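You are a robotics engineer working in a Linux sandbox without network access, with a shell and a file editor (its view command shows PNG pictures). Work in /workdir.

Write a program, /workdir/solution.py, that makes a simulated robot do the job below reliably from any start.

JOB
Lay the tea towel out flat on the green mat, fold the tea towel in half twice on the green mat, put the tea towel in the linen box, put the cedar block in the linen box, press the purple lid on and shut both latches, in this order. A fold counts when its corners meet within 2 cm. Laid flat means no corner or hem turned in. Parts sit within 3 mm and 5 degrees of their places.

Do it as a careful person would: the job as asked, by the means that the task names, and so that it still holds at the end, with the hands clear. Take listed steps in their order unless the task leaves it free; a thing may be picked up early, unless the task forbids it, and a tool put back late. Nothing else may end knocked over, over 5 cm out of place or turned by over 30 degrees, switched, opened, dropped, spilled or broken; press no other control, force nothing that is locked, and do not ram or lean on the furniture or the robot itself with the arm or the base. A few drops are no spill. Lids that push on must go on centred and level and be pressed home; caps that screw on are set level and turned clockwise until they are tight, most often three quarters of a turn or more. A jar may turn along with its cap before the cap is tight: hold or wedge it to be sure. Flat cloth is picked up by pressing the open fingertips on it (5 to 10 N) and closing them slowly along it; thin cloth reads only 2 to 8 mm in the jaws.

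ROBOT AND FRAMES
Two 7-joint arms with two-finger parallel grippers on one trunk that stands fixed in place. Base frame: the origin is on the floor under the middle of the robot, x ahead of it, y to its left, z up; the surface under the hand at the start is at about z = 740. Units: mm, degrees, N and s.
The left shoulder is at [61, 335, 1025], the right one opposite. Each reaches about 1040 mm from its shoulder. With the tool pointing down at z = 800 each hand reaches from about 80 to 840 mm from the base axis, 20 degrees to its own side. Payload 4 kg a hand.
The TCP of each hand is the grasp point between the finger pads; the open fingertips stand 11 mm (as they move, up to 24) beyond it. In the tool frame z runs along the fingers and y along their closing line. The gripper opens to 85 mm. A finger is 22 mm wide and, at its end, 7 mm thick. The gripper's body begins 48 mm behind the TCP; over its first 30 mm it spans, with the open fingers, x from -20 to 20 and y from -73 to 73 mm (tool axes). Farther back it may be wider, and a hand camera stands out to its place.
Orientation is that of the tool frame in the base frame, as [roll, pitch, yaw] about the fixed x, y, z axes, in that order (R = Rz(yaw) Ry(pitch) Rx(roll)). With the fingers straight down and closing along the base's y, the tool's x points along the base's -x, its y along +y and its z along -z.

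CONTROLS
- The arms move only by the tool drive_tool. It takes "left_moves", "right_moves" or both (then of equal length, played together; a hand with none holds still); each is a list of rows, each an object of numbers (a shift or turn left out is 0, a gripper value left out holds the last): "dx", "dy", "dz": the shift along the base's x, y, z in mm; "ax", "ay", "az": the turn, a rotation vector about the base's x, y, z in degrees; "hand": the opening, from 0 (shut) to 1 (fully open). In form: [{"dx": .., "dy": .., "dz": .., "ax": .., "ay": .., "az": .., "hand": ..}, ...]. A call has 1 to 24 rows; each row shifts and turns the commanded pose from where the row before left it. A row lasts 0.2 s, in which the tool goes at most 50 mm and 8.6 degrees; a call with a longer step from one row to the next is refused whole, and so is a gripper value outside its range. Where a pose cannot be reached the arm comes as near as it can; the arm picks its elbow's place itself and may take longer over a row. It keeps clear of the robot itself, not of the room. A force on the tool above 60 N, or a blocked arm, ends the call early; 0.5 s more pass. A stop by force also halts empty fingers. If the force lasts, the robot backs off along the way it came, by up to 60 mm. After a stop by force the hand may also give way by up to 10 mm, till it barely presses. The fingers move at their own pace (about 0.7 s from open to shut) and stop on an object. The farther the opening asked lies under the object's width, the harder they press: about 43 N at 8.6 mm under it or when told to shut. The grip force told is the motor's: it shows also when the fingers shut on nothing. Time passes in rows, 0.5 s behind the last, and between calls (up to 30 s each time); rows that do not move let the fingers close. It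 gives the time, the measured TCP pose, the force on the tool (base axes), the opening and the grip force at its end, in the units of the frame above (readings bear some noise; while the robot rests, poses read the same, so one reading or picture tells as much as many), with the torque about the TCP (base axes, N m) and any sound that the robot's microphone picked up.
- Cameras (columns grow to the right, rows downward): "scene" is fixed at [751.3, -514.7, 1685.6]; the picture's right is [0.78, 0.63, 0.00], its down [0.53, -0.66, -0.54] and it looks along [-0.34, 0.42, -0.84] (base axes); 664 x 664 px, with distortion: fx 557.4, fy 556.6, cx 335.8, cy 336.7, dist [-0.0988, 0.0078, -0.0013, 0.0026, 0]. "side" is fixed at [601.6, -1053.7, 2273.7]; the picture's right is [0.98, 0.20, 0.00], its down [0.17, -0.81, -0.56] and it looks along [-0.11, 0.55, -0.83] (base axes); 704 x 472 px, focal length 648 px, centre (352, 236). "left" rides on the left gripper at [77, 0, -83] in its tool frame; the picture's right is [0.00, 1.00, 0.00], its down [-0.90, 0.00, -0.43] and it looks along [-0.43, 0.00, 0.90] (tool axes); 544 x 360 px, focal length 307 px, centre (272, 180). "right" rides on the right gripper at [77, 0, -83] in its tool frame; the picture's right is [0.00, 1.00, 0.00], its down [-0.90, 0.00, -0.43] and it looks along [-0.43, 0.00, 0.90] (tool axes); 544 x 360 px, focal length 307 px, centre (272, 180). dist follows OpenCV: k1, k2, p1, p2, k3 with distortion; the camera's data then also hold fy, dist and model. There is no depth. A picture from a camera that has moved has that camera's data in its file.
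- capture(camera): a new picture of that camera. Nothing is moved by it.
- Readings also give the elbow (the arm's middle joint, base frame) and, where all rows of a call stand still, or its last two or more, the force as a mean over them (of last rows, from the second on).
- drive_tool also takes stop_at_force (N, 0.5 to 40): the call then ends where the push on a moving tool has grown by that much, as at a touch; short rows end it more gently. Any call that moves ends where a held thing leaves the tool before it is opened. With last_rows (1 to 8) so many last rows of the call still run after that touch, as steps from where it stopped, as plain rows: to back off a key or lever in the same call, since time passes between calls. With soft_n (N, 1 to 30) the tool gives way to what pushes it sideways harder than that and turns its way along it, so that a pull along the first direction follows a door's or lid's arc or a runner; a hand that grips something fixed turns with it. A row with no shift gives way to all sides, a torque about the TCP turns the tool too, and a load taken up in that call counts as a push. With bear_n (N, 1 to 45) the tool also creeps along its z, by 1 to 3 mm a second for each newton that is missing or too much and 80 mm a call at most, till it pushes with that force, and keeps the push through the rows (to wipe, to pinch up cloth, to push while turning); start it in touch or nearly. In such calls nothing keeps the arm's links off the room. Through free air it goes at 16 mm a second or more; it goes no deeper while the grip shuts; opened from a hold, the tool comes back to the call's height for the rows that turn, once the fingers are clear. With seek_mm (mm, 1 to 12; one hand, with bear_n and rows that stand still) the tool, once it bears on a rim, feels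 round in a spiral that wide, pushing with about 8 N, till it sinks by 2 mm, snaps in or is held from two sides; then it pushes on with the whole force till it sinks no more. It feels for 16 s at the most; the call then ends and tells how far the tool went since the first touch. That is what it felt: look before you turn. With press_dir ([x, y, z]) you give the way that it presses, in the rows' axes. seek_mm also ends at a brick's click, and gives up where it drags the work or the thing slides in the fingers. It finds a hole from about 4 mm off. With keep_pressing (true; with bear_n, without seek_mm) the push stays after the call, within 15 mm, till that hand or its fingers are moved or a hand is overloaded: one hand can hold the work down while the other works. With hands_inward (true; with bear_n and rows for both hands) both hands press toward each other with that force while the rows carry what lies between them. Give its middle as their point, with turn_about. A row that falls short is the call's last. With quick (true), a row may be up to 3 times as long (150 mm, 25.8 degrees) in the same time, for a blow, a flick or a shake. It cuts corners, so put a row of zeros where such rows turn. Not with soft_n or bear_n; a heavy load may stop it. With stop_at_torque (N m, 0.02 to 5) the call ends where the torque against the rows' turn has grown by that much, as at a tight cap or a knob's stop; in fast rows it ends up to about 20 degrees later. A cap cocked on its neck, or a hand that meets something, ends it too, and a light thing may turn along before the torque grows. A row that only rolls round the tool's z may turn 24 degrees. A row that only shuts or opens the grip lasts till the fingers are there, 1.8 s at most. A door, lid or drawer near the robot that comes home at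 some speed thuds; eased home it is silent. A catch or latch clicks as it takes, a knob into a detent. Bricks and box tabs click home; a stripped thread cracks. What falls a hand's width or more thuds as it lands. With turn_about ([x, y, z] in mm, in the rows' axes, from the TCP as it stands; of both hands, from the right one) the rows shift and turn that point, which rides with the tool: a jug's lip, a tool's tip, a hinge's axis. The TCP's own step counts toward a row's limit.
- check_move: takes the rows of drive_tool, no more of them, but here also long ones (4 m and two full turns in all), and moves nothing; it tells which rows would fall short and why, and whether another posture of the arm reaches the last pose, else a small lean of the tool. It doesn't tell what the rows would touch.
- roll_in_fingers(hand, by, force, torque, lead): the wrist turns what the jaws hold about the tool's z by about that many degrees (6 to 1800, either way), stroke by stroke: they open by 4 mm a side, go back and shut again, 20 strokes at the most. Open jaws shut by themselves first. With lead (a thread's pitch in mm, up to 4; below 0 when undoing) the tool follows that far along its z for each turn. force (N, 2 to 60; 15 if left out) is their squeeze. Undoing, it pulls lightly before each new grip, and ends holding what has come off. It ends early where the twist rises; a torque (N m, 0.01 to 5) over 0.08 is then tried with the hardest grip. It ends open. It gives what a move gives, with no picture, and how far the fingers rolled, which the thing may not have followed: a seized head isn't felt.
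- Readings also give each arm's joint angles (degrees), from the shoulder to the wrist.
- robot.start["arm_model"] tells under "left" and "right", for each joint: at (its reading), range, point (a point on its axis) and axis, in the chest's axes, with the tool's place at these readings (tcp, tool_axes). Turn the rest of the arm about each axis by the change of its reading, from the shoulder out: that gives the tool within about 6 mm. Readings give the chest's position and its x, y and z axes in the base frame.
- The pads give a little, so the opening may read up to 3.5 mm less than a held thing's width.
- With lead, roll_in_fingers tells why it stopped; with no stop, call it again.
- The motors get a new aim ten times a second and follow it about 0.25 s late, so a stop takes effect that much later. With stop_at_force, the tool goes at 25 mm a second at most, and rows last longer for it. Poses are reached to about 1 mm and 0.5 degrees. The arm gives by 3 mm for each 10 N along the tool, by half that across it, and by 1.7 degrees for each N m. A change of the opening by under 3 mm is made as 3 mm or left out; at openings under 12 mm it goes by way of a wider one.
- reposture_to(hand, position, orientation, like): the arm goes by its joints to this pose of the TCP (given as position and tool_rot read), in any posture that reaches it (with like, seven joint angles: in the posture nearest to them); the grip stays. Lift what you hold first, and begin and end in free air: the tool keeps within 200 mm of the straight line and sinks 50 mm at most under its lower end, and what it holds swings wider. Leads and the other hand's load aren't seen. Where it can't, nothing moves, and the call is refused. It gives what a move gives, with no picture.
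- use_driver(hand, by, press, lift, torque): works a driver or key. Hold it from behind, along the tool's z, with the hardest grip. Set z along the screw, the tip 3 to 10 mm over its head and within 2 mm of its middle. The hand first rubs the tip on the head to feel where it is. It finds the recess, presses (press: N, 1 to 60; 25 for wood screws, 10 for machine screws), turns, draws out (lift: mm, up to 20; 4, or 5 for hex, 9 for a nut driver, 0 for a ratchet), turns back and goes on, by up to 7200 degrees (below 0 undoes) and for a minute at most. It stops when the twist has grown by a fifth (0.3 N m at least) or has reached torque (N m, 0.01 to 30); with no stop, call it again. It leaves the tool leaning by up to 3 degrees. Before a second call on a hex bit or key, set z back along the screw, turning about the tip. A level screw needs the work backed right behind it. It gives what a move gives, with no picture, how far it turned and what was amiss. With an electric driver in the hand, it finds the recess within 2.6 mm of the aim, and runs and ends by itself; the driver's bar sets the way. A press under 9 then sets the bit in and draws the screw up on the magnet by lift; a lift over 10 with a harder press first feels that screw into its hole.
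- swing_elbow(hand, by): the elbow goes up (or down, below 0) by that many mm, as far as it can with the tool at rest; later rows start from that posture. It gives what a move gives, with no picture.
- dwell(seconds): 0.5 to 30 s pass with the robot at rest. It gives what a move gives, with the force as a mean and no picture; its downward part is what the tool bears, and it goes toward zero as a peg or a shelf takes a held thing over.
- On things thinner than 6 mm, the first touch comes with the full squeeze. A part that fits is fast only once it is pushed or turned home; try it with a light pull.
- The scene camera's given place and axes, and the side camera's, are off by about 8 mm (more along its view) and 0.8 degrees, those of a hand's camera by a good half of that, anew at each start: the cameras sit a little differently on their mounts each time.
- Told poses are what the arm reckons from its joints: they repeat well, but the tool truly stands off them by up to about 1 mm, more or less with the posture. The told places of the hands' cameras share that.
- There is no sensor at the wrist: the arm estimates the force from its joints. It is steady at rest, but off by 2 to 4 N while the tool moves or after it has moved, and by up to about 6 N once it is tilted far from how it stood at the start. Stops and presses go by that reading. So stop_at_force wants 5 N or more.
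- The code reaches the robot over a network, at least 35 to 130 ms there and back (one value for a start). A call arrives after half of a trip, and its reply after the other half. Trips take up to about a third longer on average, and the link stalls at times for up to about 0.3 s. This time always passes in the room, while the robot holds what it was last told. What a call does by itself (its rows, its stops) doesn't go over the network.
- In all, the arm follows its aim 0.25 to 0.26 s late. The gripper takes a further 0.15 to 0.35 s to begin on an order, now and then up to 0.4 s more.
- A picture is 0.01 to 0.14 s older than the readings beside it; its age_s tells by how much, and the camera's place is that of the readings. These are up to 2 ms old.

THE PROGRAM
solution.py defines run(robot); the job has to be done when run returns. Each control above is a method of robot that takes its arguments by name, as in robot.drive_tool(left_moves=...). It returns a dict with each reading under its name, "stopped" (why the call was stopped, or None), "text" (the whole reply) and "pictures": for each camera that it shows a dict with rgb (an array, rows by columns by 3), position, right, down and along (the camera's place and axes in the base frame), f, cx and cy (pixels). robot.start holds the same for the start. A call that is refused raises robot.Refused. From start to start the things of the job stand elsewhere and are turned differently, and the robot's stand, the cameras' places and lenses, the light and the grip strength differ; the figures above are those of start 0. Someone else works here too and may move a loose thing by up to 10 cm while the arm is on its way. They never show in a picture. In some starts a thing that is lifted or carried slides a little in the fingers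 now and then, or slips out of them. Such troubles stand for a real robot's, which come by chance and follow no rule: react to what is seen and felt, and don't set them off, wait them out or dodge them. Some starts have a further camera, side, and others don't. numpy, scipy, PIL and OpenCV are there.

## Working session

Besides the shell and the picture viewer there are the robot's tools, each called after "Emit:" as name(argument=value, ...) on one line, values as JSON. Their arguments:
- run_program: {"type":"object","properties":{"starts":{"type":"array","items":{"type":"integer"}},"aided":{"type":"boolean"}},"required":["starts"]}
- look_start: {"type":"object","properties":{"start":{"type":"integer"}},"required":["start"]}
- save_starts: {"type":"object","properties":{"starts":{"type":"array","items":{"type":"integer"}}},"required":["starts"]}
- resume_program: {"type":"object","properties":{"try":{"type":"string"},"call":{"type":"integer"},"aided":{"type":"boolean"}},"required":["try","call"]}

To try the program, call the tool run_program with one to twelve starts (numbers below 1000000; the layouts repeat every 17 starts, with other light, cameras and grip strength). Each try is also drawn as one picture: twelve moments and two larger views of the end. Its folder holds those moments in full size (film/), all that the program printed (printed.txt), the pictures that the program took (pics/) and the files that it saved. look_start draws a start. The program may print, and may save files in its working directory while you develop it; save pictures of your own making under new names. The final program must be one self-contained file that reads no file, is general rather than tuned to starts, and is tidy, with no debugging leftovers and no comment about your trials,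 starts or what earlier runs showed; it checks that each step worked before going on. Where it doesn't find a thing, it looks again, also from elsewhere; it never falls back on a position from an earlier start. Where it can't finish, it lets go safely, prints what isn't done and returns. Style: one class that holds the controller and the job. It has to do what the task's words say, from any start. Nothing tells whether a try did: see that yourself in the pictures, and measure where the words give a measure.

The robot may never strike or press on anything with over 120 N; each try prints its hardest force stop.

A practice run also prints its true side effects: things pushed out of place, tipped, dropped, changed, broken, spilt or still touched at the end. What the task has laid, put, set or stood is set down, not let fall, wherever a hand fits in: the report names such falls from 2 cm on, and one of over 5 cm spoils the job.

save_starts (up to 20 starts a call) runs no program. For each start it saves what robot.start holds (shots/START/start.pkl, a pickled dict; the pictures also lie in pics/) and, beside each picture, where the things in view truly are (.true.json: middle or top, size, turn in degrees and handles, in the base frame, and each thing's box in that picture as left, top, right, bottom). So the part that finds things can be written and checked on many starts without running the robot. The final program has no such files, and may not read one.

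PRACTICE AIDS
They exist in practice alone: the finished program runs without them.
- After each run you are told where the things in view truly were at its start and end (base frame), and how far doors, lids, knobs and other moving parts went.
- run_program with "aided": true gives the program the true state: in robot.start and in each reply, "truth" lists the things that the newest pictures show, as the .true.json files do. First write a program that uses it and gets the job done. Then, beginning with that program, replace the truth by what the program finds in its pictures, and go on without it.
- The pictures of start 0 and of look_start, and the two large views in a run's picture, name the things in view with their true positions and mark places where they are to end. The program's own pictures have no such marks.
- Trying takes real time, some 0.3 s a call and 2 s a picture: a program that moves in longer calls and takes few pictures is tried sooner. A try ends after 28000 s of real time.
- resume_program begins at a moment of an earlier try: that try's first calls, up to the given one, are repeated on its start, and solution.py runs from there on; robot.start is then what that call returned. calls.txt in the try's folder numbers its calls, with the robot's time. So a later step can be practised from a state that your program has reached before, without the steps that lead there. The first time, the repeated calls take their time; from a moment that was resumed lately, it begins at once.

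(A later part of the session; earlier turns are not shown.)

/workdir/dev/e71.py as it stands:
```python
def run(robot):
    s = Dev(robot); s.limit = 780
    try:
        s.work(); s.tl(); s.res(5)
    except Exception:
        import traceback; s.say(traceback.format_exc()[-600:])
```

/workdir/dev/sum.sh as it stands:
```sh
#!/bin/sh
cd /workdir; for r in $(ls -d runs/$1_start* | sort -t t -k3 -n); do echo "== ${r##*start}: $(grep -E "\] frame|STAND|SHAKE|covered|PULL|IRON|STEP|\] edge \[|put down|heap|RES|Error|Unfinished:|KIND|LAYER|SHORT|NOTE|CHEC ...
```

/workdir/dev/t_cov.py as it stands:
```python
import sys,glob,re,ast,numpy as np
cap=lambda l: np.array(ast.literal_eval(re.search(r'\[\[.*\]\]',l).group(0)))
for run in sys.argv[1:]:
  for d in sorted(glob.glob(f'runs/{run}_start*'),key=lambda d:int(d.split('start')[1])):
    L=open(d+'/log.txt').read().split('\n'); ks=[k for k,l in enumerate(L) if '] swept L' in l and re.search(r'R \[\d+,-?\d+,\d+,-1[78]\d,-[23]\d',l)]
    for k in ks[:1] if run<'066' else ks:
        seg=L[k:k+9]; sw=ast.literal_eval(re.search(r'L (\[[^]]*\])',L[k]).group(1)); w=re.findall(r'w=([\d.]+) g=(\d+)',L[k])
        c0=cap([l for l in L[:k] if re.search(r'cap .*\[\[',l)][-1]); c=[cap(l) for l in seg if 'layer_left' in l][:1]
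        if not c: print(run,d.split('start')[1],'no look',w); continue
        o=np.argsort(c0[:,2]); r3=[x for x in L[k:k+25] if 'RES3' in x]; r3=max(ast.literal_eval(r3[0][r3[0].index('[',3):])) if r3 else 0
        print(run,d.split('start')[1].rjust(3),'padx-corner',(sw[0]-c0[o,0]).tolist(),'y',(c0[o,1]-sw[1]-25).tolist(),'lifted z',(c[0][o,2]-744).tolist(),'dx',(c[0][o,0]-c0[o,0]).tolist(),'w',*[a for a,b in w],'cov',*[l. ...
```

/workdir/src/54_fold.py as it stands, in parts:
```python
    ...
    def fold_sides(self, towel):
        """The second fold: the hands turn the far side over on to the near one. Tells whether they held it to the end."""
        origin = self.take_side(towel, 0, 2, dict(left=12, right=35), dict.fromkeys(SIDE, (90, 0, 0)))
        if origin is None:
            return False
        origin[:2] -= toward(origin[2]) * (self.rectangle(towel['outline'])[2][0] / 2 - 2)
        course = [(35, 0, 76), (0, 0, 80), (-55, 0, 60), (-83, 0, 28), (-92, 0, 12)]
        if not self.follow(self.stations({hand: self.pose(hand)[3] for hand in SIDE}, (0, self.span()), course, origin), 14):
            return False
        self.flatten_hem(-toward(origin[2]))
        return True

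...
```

```bash
cd /workdir && sed -i 's/(-55, 0, 60), (-83, 0, 28), (-92, 0, 12)/(-55, 0, 60), (-83, -1, 28), (-92, -1, 12)/' src/54_fold.py && sed -i "/self.peek('patted'); self.trace('patted')/d" src/54_fold.py && sed -i "/self.peek('after', 'left')/d; /self.peek('pat')/d; /self.peek('diagonal')/d" src/54_fold.py src/52_spread.py && sed -i 's/s.limit = 780/s.limit = 640/' dev/e71.py && ./mk.sh e71 && sed -n 111,140p src/54_fold.py
```

```text
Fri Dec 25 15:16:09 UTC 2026
        on to the box's floor. Tells whether the hands held it to the end."""
        start = self.take_side(towel, 90, 4, dict(left=27 + max(0, overhang), right=12), dict(left=(180, 0, 0), right=(-180, -SPLAY, 0)))
        if start is None:
            return False
        line = (0, norm(self.fingertips('left') - self.fingertips('right')))

        def stations(origin, course, share):
            yaws = {hand: side * 180 - 90 + origin[2] for hand, side in SIDE.items()}
            splay = dict(left=0.45 * share * SPLAY, right=(1 - 0.45 * share) * SPLAY)
            return self.stations(yaws, line, [(x, 0, z) for x, z in course], origin, splay)

        over = start - np.r_[toward(start[2]) * 105, 20]
        end = box + np.r_[turn2(box[2]) @ [-165, 0], 0]
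        legs = [stations(start, [(-90, 130)], 0)] + [stations(over + (end - over) * share, [(0, 257)], share) for share in np.linspace(0, 1, 6)]
        self.raise_elbows(['right'], 15)
        if not self.follow({hand: [leg[hand][0] for leg in legs] for hand in SIDE}, 26):
            return False
        self.peek('over'); self.trace('over')
        if not self.follow(stations(end, [(0, 205), (55, 188), (105, 158), (145, 105), (172, 60), (195, 30), (224, 20)], 1), 16):
            return False
        self.trace('in')
        self.grip(SIDE, 52)
        self.peek('released')
        self.move(stations(end, [(224, 48), (207, 48), (207, 6)], 1), step=14)
        self.press(SIDE, 5, 3)
        self.move(stations(end, [(207, 120)], 1), step=20)
        return True

    def lies_folded(self, towel, size):
        """Whether the towel lies on the mat as a clean rectangle, its size that of the fold with the bulge of its edges."""
```

Emit:
run_program(starts=[143,144,145,146,147,148,149,150,151,152,153,154], aided=true)

```text
start 143: the program ran to its end; ended at 683 s after 354 calls; force stops 0; side effects: none; picture: runs/083_start143/film.png
truly, at the start (base frame, mm): tea towel middle [682.0, -51.0, 761.0], its own corners [[666.0, 73.0, 742.0], [637.0, -73.0, 741.0], [721.0, -180.0, 741.0], [779.0, 17.0, 741.0]], 25% lying open; green mat top [390.0, -20.0, 743.0], turned -90.0 degrees; linen box top [425.0, -368.0, 744.0], turned -180.0 degrees; cedar block middle [571.0, 340.0, 749.0], turned -98.0 degrees; linen box lid middle [390.0, 338.0, 749.0], turned -180.0 degrees; linen box middle [425.0, -368.0, 775.0], turned -180.0 degrees; linen box right latch middle [262.0, -368.0, 784.0], turned to 118.0 degrees (shut 0.0, open 120.0);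 linen box left latch middle [589.0, -368.0, 784.0], turned to 118.0 degrees (shut 0.0, open 120.0); tennis ball middle [667.0, -262.0, 778.0], turned 104.0 degrees; ball dish middle [667.0, -262.0, 755.0], turned -76.0 degrees
truly, at the end (base frame, mm): tea towel middle [440.0, -357.0, 748.0], its own corners [[531.0, -294.0, 746.0], [532.0, -299.0, 744.0], [531.0, -303.0, 762.0], [530.0, -291.0, 747.0]], 26% lying open; green mat top [390.0, -20.0, 743.0], turned -90.0 degrees; linen box top [423.0, -366.0, 744.0], turned 178.0 degrees; cedar block middle [421.0, -364.0, 756.0], turned 114.0 degrees; linen box lid middle [423.0, -366.0, 807.0], turned 178.0 degrees; pawn middle [395.0, 727.0, 760.0], turned -83.0 degrees; die middle [452.0, 727.0, 751.0], turned -85.0 degrees; dice shaker middle [515.0, 727.0, 760.0], turned -87.0 degrees; counter tub middle [452.0, 783.0, 757.0], turned -92.0 degrees; pawn middle [395.0, 783.0, 760.0], turned -97.0 degrees; linen box middle [423.0, -366.0, 775.0], turned 178.0 degrees; linen box left latch middle [568.0, -371.0, 806.0], turned to -0.0 degrees (shut 0.0, open 120.0); card pack middle [512.0, 815.0, 761.0], turned -94.0 degrees; counter tub middle [452.0, 839.0, 757.0], turned -93.0 degrees; linen box right latch middle [278.0, -360.0, 806.0], turned to -0.0 degrees (shut 0.0, open 120.0); yellow t-shirt middle [725.0, -634.0, 776.0], its own corners (two of the hem, then the upper outer ends) [[656.0, -636.0, 745.0], [713.0, -634.0, 745.0], [753.0, -731.0, 745.0], [665.0, -556.0, 750.0]], the middle of its top edge [832.0, -649.0, 746.0], 21% lying open
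truly, parts that move: linen box right latch turns from 0 (shut) to 120 (open) degrees: 118 at the start, -0 to 120 on the way, -0 at the end; linen box left latch turns from 0 (shut) to 120 (open) degrees: 118 at the start, -0 to 118.9 on the way, -0 at the end
The job is done.

start 144: the program ran to its end; ended at 497 s after 254 calls; force stops 0; side effects: none; picture: runs/083_start144/film.png
truly, at the start (base frame, mm): tea towel middle [728.0, -6.0, 761.0], its own corners [[729.0, 115.0, 741.0], [679.0, -25.0, 741.0], [740.0, -135.0, 741.0], [809.0, 41.0, 741.0]], 24% lying open; green mat top [440.0, -20.0, 743.0], turned -90.0 degrees; linen box top [475.0, -368.0, 744.0], turned 180.0 degrees; cedar block middle [841.0, 236.0, 749.0], turned 114.0 degrees; linen box lid middle [440.0, 338.0, 749.0], turned 180.0 degrees; linen box middle [475.0, -368.0, 775.0], turned 180.0 degrees; linen box left latch middle [638.0, -368.0, 784.0], turned to 118.0 degrees (shut 0.0, open 120.0); tennis ball middle [743.0, -258.0, 778.0], turned 91.0 degrees; linen box right latch middle [312.0, -368.0, 784.0], turned to 118.0 degrees (shut 0.0, open 120.0); pawn middle [445.0, 727.0, 760.0], turned -83.0 degrees; ball dish middle [743.0, -258.0, 755.0], turned -89.0 degrees; die middle [502.0, 727.0, 751.0], turned -85.0 degrees; pawn middle [445.0, 783.0, 760.0], turned -97.0 degrees; counter tub middle [502.0, 783.0, 757.0], turned -92.0 degrees; dice shaker middle [565.0, 727.0, 760.0], turned -87.0 degrees
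truly, at the end (base frame, mm): tea towel middle [475.0, -362.0, 748.0], its own corners [[559.0, -296.0, 746.0], [562.0, -299.0, 744.0], [567.0, -302.0, 754.0], [556.0, -293.0, 747.0]], 26% lying open; green mat top [440.0, -20.0, 743.0], turned -90.0 degrees; linen box top [474.0, -367.0, 744.0], turned 180.0 degrees; cedar block middle [472.0, -367.0, 757.0], turned 31.0 degrees; linen box lid middle [474.0, -367.0, 807.0], turned 180.0 degrees; pawn middle [445.0, 727.0, 760.0], turned -83.0 degrees; die middle [502.0, 727.0, 751.0], turned -85.0 degrees; pawn middle [445.0, 783.0, 760.0], turned -97.0 degrees; counter tub middle [502.0, 783.0, 757.0], turned -92.0 degrees; linen box right latch middle [329.0, -367.0, 806.0], turned to -0.0 degrees (shut 0.0, open 120.0); linen box middle [474.0, -367.0, 775.0], turned 180.0 degrees; card pack middle [562.0, 815.0, 761.0], turned -94.0 degrees; counter tub middle [502.0, 839.0, 757.0], turned -93.0 degrees; linen box left latch middle [619.0, -368.0, 806.0], turned to -0.0 degrees (shut 0.0, open 120.0); sand timer middle [562.0, 895.0, 761.0], turned -86.0 degrees; wooden insert middle [685.0, 795.0, 759.0], turned -91.0 degrees
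truly, parts that move: linen box left latch turns from 0 (shut) to 120 (open) degrees: 118 at the start, -0 to 118.7 on the way, -0 at the end; linen box right latch turns from 0 (shut) to 120 (open) degrees: 118 at the start, -0 to 119.7 on the way, -0 at the end
The job is done.

start 145: the program ran to its end; ended at 516 s after 276 calls; force stops 0; side effects: none; picture: runs/083_start145/film.png
truly, at the start (base frame, mm): tea towel middle [688.0, -49.0, 761.0], its own corners [[744.0, 52.0, 742.0], [634.0, -41.0, 741.0], [675.0, -171.0, 741.0], [787.0, -7.0, 741.0]], 25% lying open; green mat top [390.0, -20.0, 743.0], turned -90.0 degrees; linen box top [425.0, -368.0, 744.0], turned -180.0 degrees; cedar block middle [697.0, 321.0, 749.0], turned -44.0 degrees; linen box lid middle [390.0, 338.0, 749.0], turned -180.0 degrees; linen box middle [425.0, -368.0, 775.0], turned -180.0 degrees; linen box left latch middle [589.0, -368.0, 784.0], turned to 118.0 degrees (shut 0.0, open 120.0); tennis ball middle [664.0, -299.0, 778.0], turned 114.0 degrees; ball dish middle [664.0, -299.0, 755.0], turned -66.0 degrees; linen box right latch middle [262.0, -368.0, 784.0], turned to 118.0 degrees (shut 0.0, open 120.0)
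truly, at the end (base frame, mm): tea towel middle [435.0, -355.0, 747.0], its own corners [[527.0, -290.0, 744.0], [523.0, -298.0, 744.0], [527.0, -294.0, 749.0], [526.0, -288.0, 746.0]], 26% lying open; green mat top [390.0, -20.0, 743.0], turned -90.0 degrees; linen box top [424.0, -366.0, 744.0], turned 178.0 degrees; cedar block middle [423.0, -368.0, 757.0], turned -64.0 degrees; linen box lid middle [424.0, -366.0, 807.0], turned 178.0 degrees; pawn middle [395.0, 727.0, 760.0], turned -83.0 degrees; die middle [452.0, 727.0, 751.0], turned -85.0 degrees; dice shaker middle [515.0, 727.0, 760.0], turned -87.0 degrees; counter tub middle [452.0, 783.0, 757.0], turned -92.0 degrees; pawn middle [395.0, 783.0, 760.0], turned -97.0 degrees; linen box middle [424.0, -366.0, 775.0], turned 178.0 degrees; linen box left latch middle [569.0, -370.0, 806.0], turned to -0.0 degrees (shut 0.0, open 120.0); card pack middle [512.0, 815.0, 761.0], turned -94.0 degrees; counter tub middle [452.0, 839.0, 757.0], turned -93.0 degrees; linen box right latch middle [279.0, -362.0, 806.0], turned to -0.0 degrees (shut 0.0, open 120.0); yellow t-shirt middle [725.0, -634.0, 776.0], its own corners (two of the hem, then the upper outer ends) [[656.0, -636.0, 745.0], [713.0, -634.0, 745.0], [753.0, -731.0, 745.0], [665.0, -556.0, 750.0]], the middle of its top edge [832.0, -649.0, 746.0], 21% lying open
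truly, parts that move: linen box left latch turns from 0 (shut) to 120 (open) degrees: 118 at the start, -0 to 118.6 on the way, -0 at the end; linen box right latch turns from 0 (shut) to 120 (open) degrees: 118 at the start, -0 to 120 on the way, -0 at the end
The job is done.

start 146: the program ran to its end; ended at 600 s after 321 calls; force stops 0; side effects: none; picture: runs/083_start146/film.png
truly, at the start (base frame, mm): tea towel middle [670.0, -5.0, 764.0], its own corners [[673.0, 114.0, 741.0], [617.0, -29.0, 741.0], [665.0, -136.0, 741.0], [753.0, 62.0, 741.0]], 24% lying open; green mat top [390.0, -20.0, 743.0], turned -90.0 degrees; linen box top [425.0, -368.0, 744.0], turned -180.0 degrees; cedar block middle [642.0, 279.0, 749.0], turned 56.0 degrees; linen box lid middle [390.0, 338.0, 749.0], turned -180.0 degrees; linen box middle [425.0, -368.0, 775.0], turned -180.0 degrees; linen box right latch middle [262.0, -368.0, 784.0], turned to 118.0 degrees (shut 0.0, open 120.0); linen box left latch middle [589.0, -368.0, 784.0], turned to 118.0 degrees (shut 0.0, open 120.0); tennis ball middle [672.0, -289.0, 778.0], turned 64.0 degrees; ball dish middle [672.0, -289.0, 755.0], turned -116.0 degrees
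truly, at the end (base frame, mm): tea towel middle [439.0, -357.0, 749.0], its own corners [[526.0, -292.0, 744.0], [516.0, -293.0, 744.0], [531.0, -301.0, 747.0], [528.0, -289.0, 745.0]], 25% lying open; green mat top [390.0, -20.0, 743.0], turned -90.0 degrees; linen box top [424.0, -366.0, 744.0], turned 179.0 degrees; cedar block middle [424.0, -368.0, 757.0], turned -63.0 degrees; linen box lid middle [424.0, -366.0, 807.0], turned 179.0 degrees; pawn middle [395.0, 727.0, 760.0], turned -83.0 degrees; die middle [452.0, 727.0, 751.0], turned -85.0 degrees; dice shaker middle [515.0, 727.0, 760.0], turned -87.0 degrees; counter tub middle [452.0, 783.0, 757.0], turned -92.0 degrees; pawn middle [395.0, 783.0, 760.0], turned -97.0 degrees; linen box middle [424.0, -366.0, 775.0], turned 179.0 degrees; card pack middle [512.0, 815.0, 761.0], turned -94.0 degrees; linen box left latch middle [569.0, -369.0, 806.0], turned to -0.0 degrees (shut 0.0, open 120.0); counter tub middle [452.0, 839.0, 757.0], turned -93.0 degrees; linen box right latch middle [278.0, -364.0, 806.0], turned to -0.0 degrees (shut 0.0, open 120.0); yellow t-shirt middle [725.0, -634.0, 776.0], its own corners (two of the hem, then the upper outer ends) [[656.0, -636.0, 745.0], [713.0, -634.0, 745.0], [753.0, -731.0, 745.0], [665.0, -556.0, 750.0]], the middle of its top edge [832.0, -649.0, 746.0], 21% lying open
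truly, parts that move: linen box right latch turns from 0 (shut) to 120 (open) degrees: 118 at the start, -0 to 119.4 on the way, -0 at the end; linen box left latch turns from 0 (shut) to 120 (open) degrees: 118 at the start, -0 to 118.6 on the way, -0 at the end
The job is done.

start 147: the program ran to its end; ended at 500 s after 266 calls; force stops 0; side effects: none; picture: runs/083_start147/film.png
truly, at the start (base frame, mm): tea towel middle [798.0, 42.0, 761.0], its own corners [[824.0, 157.0, 742.0], [753.0, 31.0, 741.0], [829.0, -72.0, 741.0], [903.0, 104.0, 741.0]], 22% lying open; green mat top [490.0, 30.0, 743.0], turned -90.0 degrees; linen box top [525.0, -318.0, 744.0], turned -180.0 degrees; cedar block middle [710.0, 304.0, 749.0], turned -112.0 degrees; linen box lid middle [490.0, 388.0, 749.0], turned -180.0 degrees; linen box right latch middle [362.0, -318.0, 784.0], turned to 118.0 degrees (shut 0.0, open 120.0); linen box middle [525.0, -318.0, 775.0], turned -180.0 degrees; linen box left latch middle [689.0, -318.0, 784.0], turned to 118.0 degrees (shut 0.0, open 120.0); tennis ball middle [760.0, -161.0, 778.0], turned 82.0 degrees; ball dish middle [760.0, -161.0, 755.0], turned -98.0 degrees
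truly, at the end (base frame, mm): tea towel middle [540.0, -301.0, 748.0], its own corners [[629.0, -240.0, 745.0], [628.0, -243.0, 744.0], [631.0, -241.0, 756.0], [626.0, -237.0, 748.0]], 26% lying open; green mat top [490.0, 30.0, 743.0], turned -90.0 degrees; linen box top [525.0, -317.0, 744.0], turned 179.0 degrees; cedar block middle [524.0, -319.0, 756.0], turned 124.0 degrees; linen box lid middle [525.0, -317.0, 807.0], turned 180.0 degrees; pawn middle [495.0, 777.0, 760.0], turned -83.0 degrees; die middle [552.0, 777.0, 751.0], turned -85.0 degrees; pawn middle [495.0, 833.0, 760.0], turned -97.0 degrees; linen box right latch middle [380.0, -315.0, 806.0], turned to -0.0 degrees (shut 0.0, open 120.0); dice shaker middle [615.0, 777.0, 760.0], turned -87.0 degrees; counter tub middle [552.0, 833.0, 757.0], turned -92.0 degrees; linen box middle [525.0, -317.0, 775.0], turned 179.0 degrees; counter tub middle [552.0, 889.0, 757.0], turned -93.0 degrees; card pack middle [612.0, 865.0, 761.0], turned -94.0 degrees; linen box left latch middle [670.0, -318.0, 806.0], turned to -0.0 degrees (shut 0.0, open 120.0); die middle [552.0, 945.0, 751.0], turned -84.0 degrees
truly, parts that move: linen box right latch turns from 0 (shut) to 120 (open) degrees: 118 at the start, -0 to 120 on the way, -0 at the end; linen box left latch turns from 0 (shut) to 120 (open) degrees: 118 at the start, -0 to 119.9 on the way, -0 at the end
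The job is done.

start 148: the program ran to its end; ended at 552 s after 289 calls; force stops 0; side effects: none; picture: runs/083_start148/film.png
truly, at the start (base frame, mm): tea towel middle [658.0, 52.0, 763.0], its own corners [[638.0, 179.0, 742.0], [605.0, 30.0, 741.0], [683.0, -66.0, 741.0], [743.0, 110.0, 741.0]], 24% lying open; green mat top [390.0, 30.0, 743.0], turned -90.0 degrees; linen box top [425.0, -318.0, 744.0], turned -180.0 degrees; cedar block middle [586.0, 323.0, 749.0], turned -42.0 degrees; linen box lid middle [390.0, 388.0, 749.0], turned -180.0 degrees; linen box left latch middle [589.0, -318.0, 784.0], turned to 118.0 degrees (shut 0.0, open 120.0); linen box middle [425.0, -318.0, 775.0], turned -180.0 degrees; tennis ball middle [676.0, -207.0, 778.0], turned 59.0 degrees; ball dish middle [676.0, -207.0, 755.0], turned -121.0 degrees; linen box right latch middle [262.0, -318.0, 784.0], turned to 118.0 degrees (shut 0.0, open 120.0)
truly, at the end (base frame, mm): tea towel middle [449.0, -312.0, 747.0], its own corners [[541.0, -249.0, 745.0], [547.0, -259.0, 744.0], [537.0, -251.0, 752.0], [544.0, -250.0, 746.0]], 27% lying open; green mat top [390.0, 30.0, 743.0], turned -90.0 degrees; cedar block middle [438.0, -323.0, 757.0], turned -62.0 degrees; linen box lid middle [438.0, -323.0, 807.0], turned 179.0 degrees; pawn middle [395.0, 777.0, 760.0], turned -83.0 degrees; die middle [452.0, 777.0, 751.0], turned -85.0 degrees; dice shaker middle [515.0, 777.0, 760.0], turned -87.0 degrees; counter tub middle [452.0, 833.0, 757.0], turned -92.0 degrees; pawn middle [395.0, 833.0, 760.0], turned -97.0 degrees; linen box middle [438.0, -323.0, 775.0], turned 179.0 degrees; card pack middle [512.0, 865.0, 761.0],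 turned -94.0 degrees; linen box right latch middle [292.0, -321.0, 806.0], turned to -0.0 degrees (shut 0.0, open 120.0); linen box left latch middle [583.0, -325.0, 806.0], turned to -0.0 degrees (shut 0.0, open 120.0); yellow t-shirt middle [725.0, -584.0, 776.0], its own corners (two of the hem, then the upper outer ends) [[656.0, -586.0, 745.0], [713.0, -584.0, 745.0], [753.0, -681.0, 745.0], [664.0, -506.0, 750.0]], the middle of its top edge [832.0, -599.0, 746.0], 21% lying open; counter tub middle [452.0, 889.0, 757.0], turned -93.0 degrees; wash basket middle [730.0, -595.0, 777.0], turned -90.0 degrees
truly, parts that move: linen box left latch turns from 0 (shut) to 120 (open) degrees: 118 at the start, -0 to 118.6 on the way, -0 at the end; linen box right latch turns from 0 (shut) to 120 (open) degrees: 118 at the start, -0 to 120 on the way, -0 at the end
The job is done.

start 149: the program ran to its end; ended at 615 s after 322 calls; force stops 0; side effects: none; picture: runs/083_start149/film.png
truly, at the start (base frame, mm): tea towel middle [646.0, -45.0, 760.0], its own corners [[657.0, 72.0, 742.0], [591.0, -55.0, 741.0], [674.0, -171.0, 741.0], [701.0, 29.0, 741.0]], 25% lying open; green mat top [390.0, -20.0, 743.0], turned -90.0 degrees; linen box top [425.0, -368.0, 744.0], turned -180.0 degrees; cedar block middle [726.0, 128.0, 749.0], turned -56.0 degrees; linen box lid middle [390.0, 338.0, 749.0], turned -180.0 degrees; linen box middle [425.0, -368.0, 775.0], turned -180.0 degrees; linen box left latch middle [589.0, -368.0, 784.0], turned to 118.0 degrees (shut 0.0, open 120.0); linen box right latch middle [262.0, -368.0, 784.0], turned to 118.0 degrees (shut 0.0, open 120.0); tennis ball middle [693.0, -222.0, 778.0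], turned 79.0 degrees; ball dish middle [693.0, -222.0, 755.0], turned -101.0 degrees
truly, at the end (base frame, mm): tea towel middle [434.0, -358.0, 747.0], its own corners [[528.0, -291.0, 744.0], [525.0, -298.0, 744.0], [528.0, -303.0, 749.0], [530.0, -290.0, 748.0]], 27% lying open; green mat top [390.0, -20.0, 743.0], turned -90.0 degrees; linen box top [424.0, -366.0, 744.0], turned 180.0 degrees; cedar block middle [423.0, -368.0, 757.0], turned -61.0 degrees; linen box lid middle [424.0, -366.0, 807.0], turned 180.0 degrees; linen box middle [424.0, -366.0, 775.0], turned 180.0 degrees; linen box left latch middle [570.0, -367.0, 806.0], turned to -0.0 degrees (shut 0.0, open 120.0); linen box right latch middle [279.0, -366.0, 806.0], turned to -0.0 degrees (shut 0.0, open 120.0); yellow t-shirt middle [725.0, -634.0, 776.0], its own corners (two of the hem, then the upper outer ends) [[656.0, -636.0, 745.0], [713.0, -634.0, 745.0], [753.0, -731.0, 745.0], [665.0, -556.0, 750.0]], the middle of its top edge [832.0, -649.0, 746.0], 21% lying open; wooden insert middle [635.0, 795.0, 759.0], turned -91.0 degrees; wash basket middle [730.0, -645.0, 777.0], turned -90.0 degrees
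truly, parts that move: linen box left latch turns from 0 (shut) to 120 (open) degrees: 118 at the start, -0 to 118.6 on the way, -0 at the end; linen box right latch turns from 0 (shut) to 120 (open) degrees: 118 at the start, -0 to 119.8 on the way, -0 at the end
The job is done.

start 150: the program ran to its end; ended at 932 s after 444 calls; force stops 0; side effects: none; picture: runs/083_start150/film.png
truly, at the start (base frame, mm): tea towel middle [794.0, -31.0, 763.0], its own corners [[759.0, 87.0, 741.0], [748.0, -57.0, 742.0], [829.0, -145.0, 741.0], [855.0, 42.0, 741.0]], 21% lying open; green mat top [490.0, -20.0, 743.0], turned -90.0 degrees; linen box top [525.0, -368.0, 744.0], turned -180.0 degrees; cedar block middle [682.0, 319.0, 749.0], turned 175.0 degrees; linen box lid middle [490.0, 338.0, 749.0], turned -180.0 degrees; linen box middle [525.0, -368.0, 775.0], turned -180.0 degrees; linen box right latch middle [362.0, -368.0, 784.0], turned to 118.0 degrees (shut 0.0, open 120.0); linen box left latch middle [689.0, -368.0, 784.0], turned to 118.0 degrees (shut 0.0, open 120.0); tennis ball middle [780.0, -284.0, 778.0], turned 79.0 degrees; ball dish middle [780.0, -284.0, 755.0], turned -101.0 degrees
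truly, at the end (base frame, mm): tea towel middle [556.0, -379.0, 748.0], its own corners [[650.0, -318.0, 744.0], [640.0, -313.0, 744.0], [643.0, -317.0, 755.0], [648.0, -314.0, 746.0]], 26% lying open; green mat top [490.0, -20.0, 743.0], turned -90.0 degrees; linen box top [549.0, -397.0, 744.0], turned -178.0 degrees; cedar block middle [546.0, -398.0, 757.0], turned 125.0 degrees; linen box lid middle [549.0, -397.0, 807.0], turned -177.0 degrees; pawn middle [495.0, 727.0, 760.0], turned -83.0 degrees; linen box right latch middle [386.0, -404.0, 784.0], turned to 120.0 degrees (shut 0.0, open 120.0); die middle [552.0, 727.0, 751.0], turned -85.0 degrees; pawn middle [495.0, 783.0, 760.0], turned -97.0 degrees; counter tub middle [552.0, 783.0, 757.0], turned -92.0 degrees; linen box middle [549.0, -397.0, 775.0], turned -178.0 degrees; dice shaker middle [615.0, 727.0, 760.0], turned -87.0 degrees; counter tub middle [552.0, 839.0, 757.0], turned -93.0 degrees; card pack middle [612.0, 815.0, 761.0], turned -94.0 degrees; die middle [552.0, 895.0, 751.0], turned -84.0 degrees; linen box left latch middle [712.0, -391.0, 784.0], turned to 120.0 degrees (shut 0.0, open 120.0)
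truly, parts that move: linen box right latch turns from 0 (shut) to 120 (open) degrees: 118 at the start, 118 to 120 on the way, 120 at the end; linen box left latch turns from 0 (shut) to 120 (open) degrees: 118 at the start, 118 to 120 on the way, 120 at the end
Trouble: the latches are not both shut
Trouble: the latches are not both shut
Trouble: the latches are not both shut
Not done: shut both latches

start 151: the program ran to its end; ended at 934 s after 487 calls; force stops 0; side effects: none; picture: runs/083_start151/film.png
truly, at the start (base frame, mm): tea towel middle [728.0, -29.0, 763.0], its own corners [[778.0, 82.0, 741.0], [676.0, -26.0, 741.0], [721.0, -145.0, 741.0], [842.0, -6.0, 741.0]], 25% lying open; green mat top [390.0, -20.0, 743.0], turned -90.0 degrees; linen box top [425.0, -368.0, 744.0], turned -180.0 degrees; cedar block middle [693.0, 212.0, 749.0], turned -49.0 degrees; linen box lid middle [390.0, 338.0, 749.0], turned -180.0 degrees; linen box left latch middle [589.0, -368.0, 784.0], turned to 118.0 degrees (shut 0.0, open 120.0); linen box middle [425.0, -368.0, 775.0], turned -180.0 degrees; tennis ball middle [685.0, -281.0, 778.0], turned 82.0 degrees; ball dish middle [685.0, -281.0, 755.0], turned -98.0 degrees; linen box right latch middle [262.0, -368.0, 784.0], turned to 118.0 degrees (shut 0.0, open 120.0)
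truly, at the end (base frame, mm): tea towel middle [440.0, -350.0, 748.0], its own corners [[532.0, -293.0, 744.0], [537.0, -301.0, 745.0], [533.0, -304.0, 762.0], [532.0, -293.0, 747.0]], 26% lying open; green mat top [390.0, -20.0, 743.0], turned -90.0 degrees; linen box top [424.0, -366.0, 744.0], turned 179.0 degrees; cedar block middle [420.0, -367.0, 756.0], turned -62.0 degrees; linen box lid middle [424.0, -366.0, 807.0], turned 179.0 degrees; dice shaker middle [515.0, 727.0, 760.0], turned -87.0 degrees; linen box middle [424.0, -366.0, 775.0], turned 179.0 degrees; linen box left latch middle [569.0, -368.0, 806.0], turned to -0.0 degrees (shut 0.0, open 120.0); linen box right latch middle [278.0, -364.0, 806.0], turned to -0.0 degrees (shut 0.0, open 120.0); wooden insert middle [635.0, 795.0, 759.0], turned -91.0 degrees; wash basket middle [730.0, -645.0, 777.0], turned -90.0 degrees
truly, parts that move: linen box left latch turns from 0 (shut) to 120 (open) degrees: 118 at the start, -0 to 118.7 on the way, -0 at the end; linen box right latch turns from 0 (shut) to 120 (open) degrees: 118 at the start, -0 to 119.7 on the way, -0 at the end
The job is done.

start 152: the program ran to its end; ended at 655 s after 332 calls; force stops 0; side effects: none; picture: runs/083_start152/film.png
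truly, at the start (base frame, mm): tea towel middle [701.0, 42.0, 760.0], its own corners [[709.0, 161.0, 741.0], [646.0, 36.0, 741.0], [686.0, -75.0, 741.0], [786.0, 116.0, 741.0]], 26% lying open; green mat top [440.0, 30.0, 743.0], turned -90.0 degrees; linen box top [475.0, -318.0, 744.0], turned -180.0 degrees; cedar block middle [792.0, 166.0, 749.0], turned -175.0 degrees; linen box lid middle [440.0, 388.0, 749.0], turned -180.0 degrees; linen box middle [475.0, -318.0, 775.0], turned -180.0 degrees; linen box right latch middle [312.0, -318.0, 784.0], turned to 118.0 degrees (shut 0.0, open 120.0); linen box left latch middle [639.0, -318.0, 784.0], turned to 118.0 degrees (shut 0.0, open 120.0); tennis ball middle [690.0, -232.0, 778.0], turned 100.0 degrees; ball dish middle [690.0, -232.0, 755.0], turned -80.0 degrees
truly, at the end (base frame, mm): tea towel middle [433.0, 33.0, 744.0], its own corners [[298.0, 229.0, 752.0], [307.0, -157.0, 753.0], [561.0, -161.0, 759.0], [569.0, 221.0, 744.0]], 97% lying open; green mat top [440.0, 30.0, 743.0], turned -90.0 degrees; linen box top [496.0, -320.0, 744.0], turned -161.0 degrees; cedar block middle [792.0, 166.0, 749.0], turned -175.0 degrees; linen box lid middle [440.0, 388.0, 749.0], turned -180.0 degrees; linen box right latch middle [342.0, -374.0, 784.0], turned to 120.0 degrees (shut 0.0, open 120.0); linen box middle [496.0, -320.0, 775.0], turned -161.0 degrees; yellow t-shirt middle [775.0, -584.0, 776.0], its own corners (two of the hem, then the upper outer ends) [[706.0, -586.0, 745.0], [763.0, -584.0, 745.0], [803.0, -681.0, 745.0], [714.0, -505.0, 750.0]], the middle of its top edge [882.0, -599.0, 746.0], 21% lying open; wash basket middle [780.0, -595.0, 777.0], turned -90.0 degrees; linen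 box left latch middle [651.0, -266.0, 786.0], turned to 113.4 degrees (shut 0.0, open 120.0)
truly, parts that move: linen box right latch turns from 0 (shut) to 120 (open) degrees: 118 at the start, 118 to 120 on the way, 120 at the end; linen box left latch turns from 0 (shut) to 120 (open) degrees: 118 at the start, 109.8 to 120 on the way, 113.4 at the end

start 153: the program ran to its end; ended at 658 s after 320 calls; force stops 0; side effects: none; picture: runs/083_start153/film.png
truly, at the start (base frame, mm): tea towel middle [700.0, -63.0, 762.0], its own corners [[757.0, 39.0, 742.0], [650.0, -60.0, 741.0], [682.0, -189.0, 742.0], [801.0, -45.0, 741.0]], 24% lying open; green mat top [390.0, -20.0, 743.0], turned -90.0 degrees; linen box top [425.0, -368.0, 744.0], turned -180.0 degrees; cedar block middle [664.0, 218.0, 749.0], turned -156.0 degrees; linen box lid middle [390.0, 338.0, 749.0], turned -180.0 degrees; tennis ball middle [656.0, -239.0, 778.0], turned 125.0 degrees; linen box left latch middle [589.0, -368.0, 784.0], turned to 118.0 degrees (shut 0.0, open 120.0); linen box middle [425.0, -368.0, 775.0], turned -180.0 degrees; ball dish middle [656.0, -239.0, 755.0], turned -55.0 degrees; linen box right latch middle [262.0, -368.0, 784.0], turned to 118.0 degrees (shut 0.0, open 120.0)
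truly, at the end (base frame, mm): tea towel middle [381.0, -21.0, 744.0], its own corners [[516.0, 176.0, 756.0], [514.0, -213.0, 758.0], [245.0, -219.0, 751.0], [250.0, 166.0, 757.0]], 100% lying open; green mat top [390.0, -20.0, 743.0], turned -90.0 degrees; linen box top [425.0, -368.0, 744.0], turned -180.0 degrees; cedar block middle [664.0, 218.0, 749.0], turned -156.0 degrees; linen box lid middle [390.0, 338.0, 749.0], turned -180.0 degrees; linen box middle [425.0, -368.0, 775.0], turned -180.0 degrees; linen box left latch middle [589.0, -368.0, 784.0], turned to 118.0 degrees (shut 0.0, open 120.0); linen box right latch middle [262.0, -368.0, 784.0], turned to 118.0 degrees (shut 0.0, open 120.0); yellow t-shirt middle [725.0, -634.0, 776.0], its own corners (two of the hem, then the upper outer ends) [[656.0, -636.0, 745.0], [713.0, -634.0, 745.0], [753.0, -731.0, 745.0], [665.0, -556.0, 750.0]], the middle of its top edge [832.0, -649.0, 746.0], 21% lying open; wash basket middle [730.0, -645.0, 777.0], turned -90.0 degrees
truly, parts that move: linen box left latch turns from 0 (shut) to 120 (open) degrees: 118 at the start, 118 to 118 on the way, 118 at the end; linen box right latch turns from 0 (shut) to 120 (open) degrees: 118 at the start, 118 to 118 on the way, 118 at the end; games box right latch turns from 0 (shut) to 120 (open) degrees: 118 at the start, 118 to 118 on the way, 118 at the end

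start 154: the program ran to its end; ended at 510 s after 266 calls; force stops 0; side effects: none; picture: runs/083_start154/film.png
truly, at the start (base frame, mm): tea towel middle [680.0, -32.0, 763.0], its own corners [[689.0, 80.0, 742.0], [627.0, -49.0, 741.0], [682.0, -139.0, 741.0], [767.0, 14.0, 742.0]], 20% lying open; green mat top [440.0, 30.0, 743.0], turned -90.0 degrees; linen box top [475.0, -318.0, 744.0], turned 180.0 degrees; cedar block middle [641.0, 254.0, 749.0], turned -107.0 degrees; linen box lid middle [440.0, 388.0, 749.0], turned 180.0 degrees; linen box middle [475.0, -318.0, 775.0], turned 180.0 degrees; linen box right latch middle [312.0, -318.0, 784.0], turned to 118.0 degrees (shut 0.0, open 120.0); linen box left latch middle [638.0, -318.0, 784.0], turned to 118.0 degrees (shut 0.0, open 120.0); tennis ball middle [700.0, -206.0, 778.0], turned 95.0 degrees; ball dish middle [700.0, -206.0, 755.0], turned -85.0 degrees
truly, at the end (base frame, mm): tea towel middle [473.0, -317.0, 748.0], its own corners [[556.0, -246.0, 745.0], [558.0, -251.0, 744.0], [567.0, -252.0, 747.0], [557.0, -239.0, 753.0]], 27% lying open; green mat top [440.0, 30.0, 743.0], turned -90.0 degrees; linen box top [476.0, -317.0, 744.0], turned -180.0 degrees; cedar block middle [477.0, -317.0, 757.0], turned 123.0 degrees; linen box lid middle [476.0, -317.0, 807.0], turned -179.0 degrees; pawn middle [445.0, 777.0, 760.0], turned -83.0 degrees; die middle [502.0, 777.0, 751.0], turned -85.0 degrees; dice shaker middle [565.0, 777.0, 760.0], turned -87.0 degrees; pawn middle [445.0, 833.0, 760.0], turned -97.0 degrees; counter tub middle [502.0, 833.0, 757.0], turned -92.0 degrees; linen box right latch middle [330.0, -318.0, 806.0], turned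 to -0.0 degrees (shut 0.0, open 120.0); linen box middle [476.0, -317.0, 775.0], turned -180.0 degrees; card pack middle [562.0, 865.0, 761.0], turned -94.0 degrees; counter tub middle [502.0, 889.0, 757.0], turned -93.0 degrees; linen box left latch middle [621.0, -316.0, 806.0], turned to -0.0 degrees (shut 0.0, open 120.0); yellow t-shirt middle [775.0, -584.0, 776.0], its own corners (two of the hem, then the upper outer ends) [[705.0, -586.0, 745.0], [763.0, -584.0, 745.0], [802.0, -681.0, 745.0], [714.0, -506.0, 750.0]], the middle of its top edge [881.0, -600.0, 746.0], 21% lying open
truly, parts that move: linen box right latch turns from 0 (shut) to 120 (open) degrees: 118 at the start, -0 to 119.9 on the way, -0 at the end; linen box left latch turns from 0 (shut) to 120 (open) degrees: 118 at the start, -0 to 118.7 on the way, -0 at the end
The job is done.
```

```bash
cd /workdir; for s in 143 144 145 146 147 148 149 150 151 152 153 154; do echo "== $s: $(grep -E 'STEP|RES[123]|LAYER|put down' runs/083_start$s/log.txt | sed -E 's/\[([0-9]+)s [0-9]+r\] /\1 /; s/STEP //; s/RES2 \[.*, ([0-9.]+)\]/R2=\1/; s/RES3 \[.*, ([0-9.]+)\]/R3=\1/; s/RES1 /R1=/; s/done (.{6}).*/ok:\1/' | tr '\n' '|' | cut -c1-900)"; done; python3 dev/t_cov.py 083 | cut -c1-200
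```

```text
== 143: 26 ok:find t|205 FLAT|237 F1 True|241 R1=[5.2, 9.4]|278 F2 True|282 R2=17.1|328 IN True|336 R3=19.3|336 ok:lay th|371 ok:put th|606 ok:press |679 ok:shut b|
== 144: 38 ok:find t|182 FLAT|213 F1 True|216 R1=[3.3, 2.8]|251 F2 True|258 R2=12.7|301 IN True|307 R3=16.4|307 ok:lay th|338 ok:put th|425 ok:press |493 ok:shut b|
== 145: 25 ok:find t|190 FLAT|232 F1 True|235 R1=[5.7, 3.7]|269 F2 True|272 R2=12.4|319 IN True|326 R3=12.1|326 ok:lay th|358 ok:put th|440 ok:press |512 ok:shut b|
== 146: 24 ok:find t|277 FLAT|322 F1 True|325 R1=[1.4, 7.5]|359 F2 True|362 R2=14.4|406 IN True|413 R3=17.3|413 ok:lay th|445 ok:put th|528 ok:press |596 ok:shut b|
== 147: 16 ok:find t|179 FLAT|225 F1 True|229 R1=[2.4, 20.1]|260 F2 True|264 R2=11.0|305 IN True|312 R3=10.2|312 ok:lay th|343 ok:put th|425 ok:press |496 ok:shut b|
== 148: 24 ok:find t|196 FLAT|228 F1 True|232 R1=[4.9, 5.0]|263 F2 True|266 R2=13.0|309 IN True|316 R3=16.9|316 ok:lay th|348 ok:put th|433 ok:press |548 ok:shut b|
== 149: 25 ok:find t|289 FLAT|329 F1 True|332 R1=[3.3, 2.4]|366 F2 True|370 R2=14.9|413 IN True|419 R3=11.4|419 ok:lay th|452 ok:put th|538 ok:press |610 ok:shut b|
== 150: 17 ok:find t|251 FLAT|290 F1 True|294 R1=[5.1, 13.7]|328 F2 True|331 R2=15.8|376 IN True|382 R3=13.0|382 ok:lay th|412 ok:put th|496 ok:press |643 trouble the latches are not both shut|787 trouble the latches are not both shut|930 trouble the latches are not both shut|
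== 151: 24 ok:find t|71 put down ['left']|108 put down ['left']|528 FLAT|566 F1 True|570 R1=[8.2, 22.5]|604 F2 True|607 R2=13.5|656 IN True|664 R3=17.4|664 ok:lay th|695 ok:put th|859 ok:press |929 ok:shut b|
== 152: 25 ok:find t|186 FLAT|224 F1 True|227 R1=[4.6, 4.1]|262 F2 True|267 R2=15.8|299 IN False|299 put down ['left']|343 put down ['left']|
== 153: 25 ok:find t|205 FLAT|246 F1 True|249 R1=[3.0, 2.2]|284 F2 True|288 R2=19.9|320 put down ['left']|
== 154: 26 ok:find t|195 FLAT|231 F1 True|234 R1=[2.4, 4.6]|268 F2 True|271 R2=16.2|312 IN True|320 R3=17.9|320 ok:lay th|356 ok:put th|437 ok:press |506 ok:shut b|
083 143 padx-corner [24, 29, 32, 18] y [31, 31, 22, 20] lifted z [59, 62, 67, 98] dx [2, 2, -2, 2] w 7.1 7.1 cov 3 27 box 19
083 144 padx-corner [24, 27, 21, 28] y [27, 25, 22, 28] lifted z [51, 75, 75, 66] dx [-1, 7, -4, 0] w 8.1 8.1 cov 3 39 box 16
083 145 padx-corner [23, 25, 22, 26] y [29, 31, 22, 28] lifted z [53, 62, 72, 63] dx [2, 2, -3, -1] w 10.1 8.4 cov 5 28 box 12
083 146 padx-corner [26, 29, 31, 20] y [29, 28, 21, 27] lifted z [53, 59, 65, 69] dx [-1, 0, -2, -6] w 8.1 7.2 cov 1 75 box 17
083 147 padx-corner [25, 22, 31, 23] y [29, 30, 27, 25] lifted z [65, 71, 77, 81] dx [-1, -1, 0, -4] w 8.8 8.8 cov 4 88 box 10
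083 148 padx-corner [24, 25, 19, 28] y [28, 30, 21, 29] lifted z [49, 54, 70, 63] dx [1, -2, -5, -3] w 8.7 7.6 cov 6 22 box 17
083 149 padx-corner [24, 22, 17, 24] y [26, 30, 21, 23] lifted z [54, 60, 79, 64] dx [-1, 0, -6, -4] w 9.1 7.7 cov 5 70 box 11
083 150 padx-corner [26, 25, 24, 31] y [27, 31, 18, 27] lifted z [58, 65, 83, 68] dx [-1, 0, -4, 0] w 8.4 2.1 cov 1 43 box 13
083 151 padx-corner [24, 27, 31, 18] y [29, 30, 22, 24] lifted z [55, 65, 70, 100] dx [7, 4, 6, -3] w 7.0 2.9 cov 7 53 box 17
083 152 padx-corner [26, 29, 20, 30] y [28, 31, 23, 22] lifted z [63, 69, 82, 81] dx [3, 5, -1, 3] w 8.0 2.9 cov 0 79 box 0
083 154 padx-corner [21, 22, 15, 30] y [30, 31, 24, 23] lifted z [58, 66, 79, 83] dx [4, 3, 0, 12] w 12.3 9.2 cov 9 22 box 18
```

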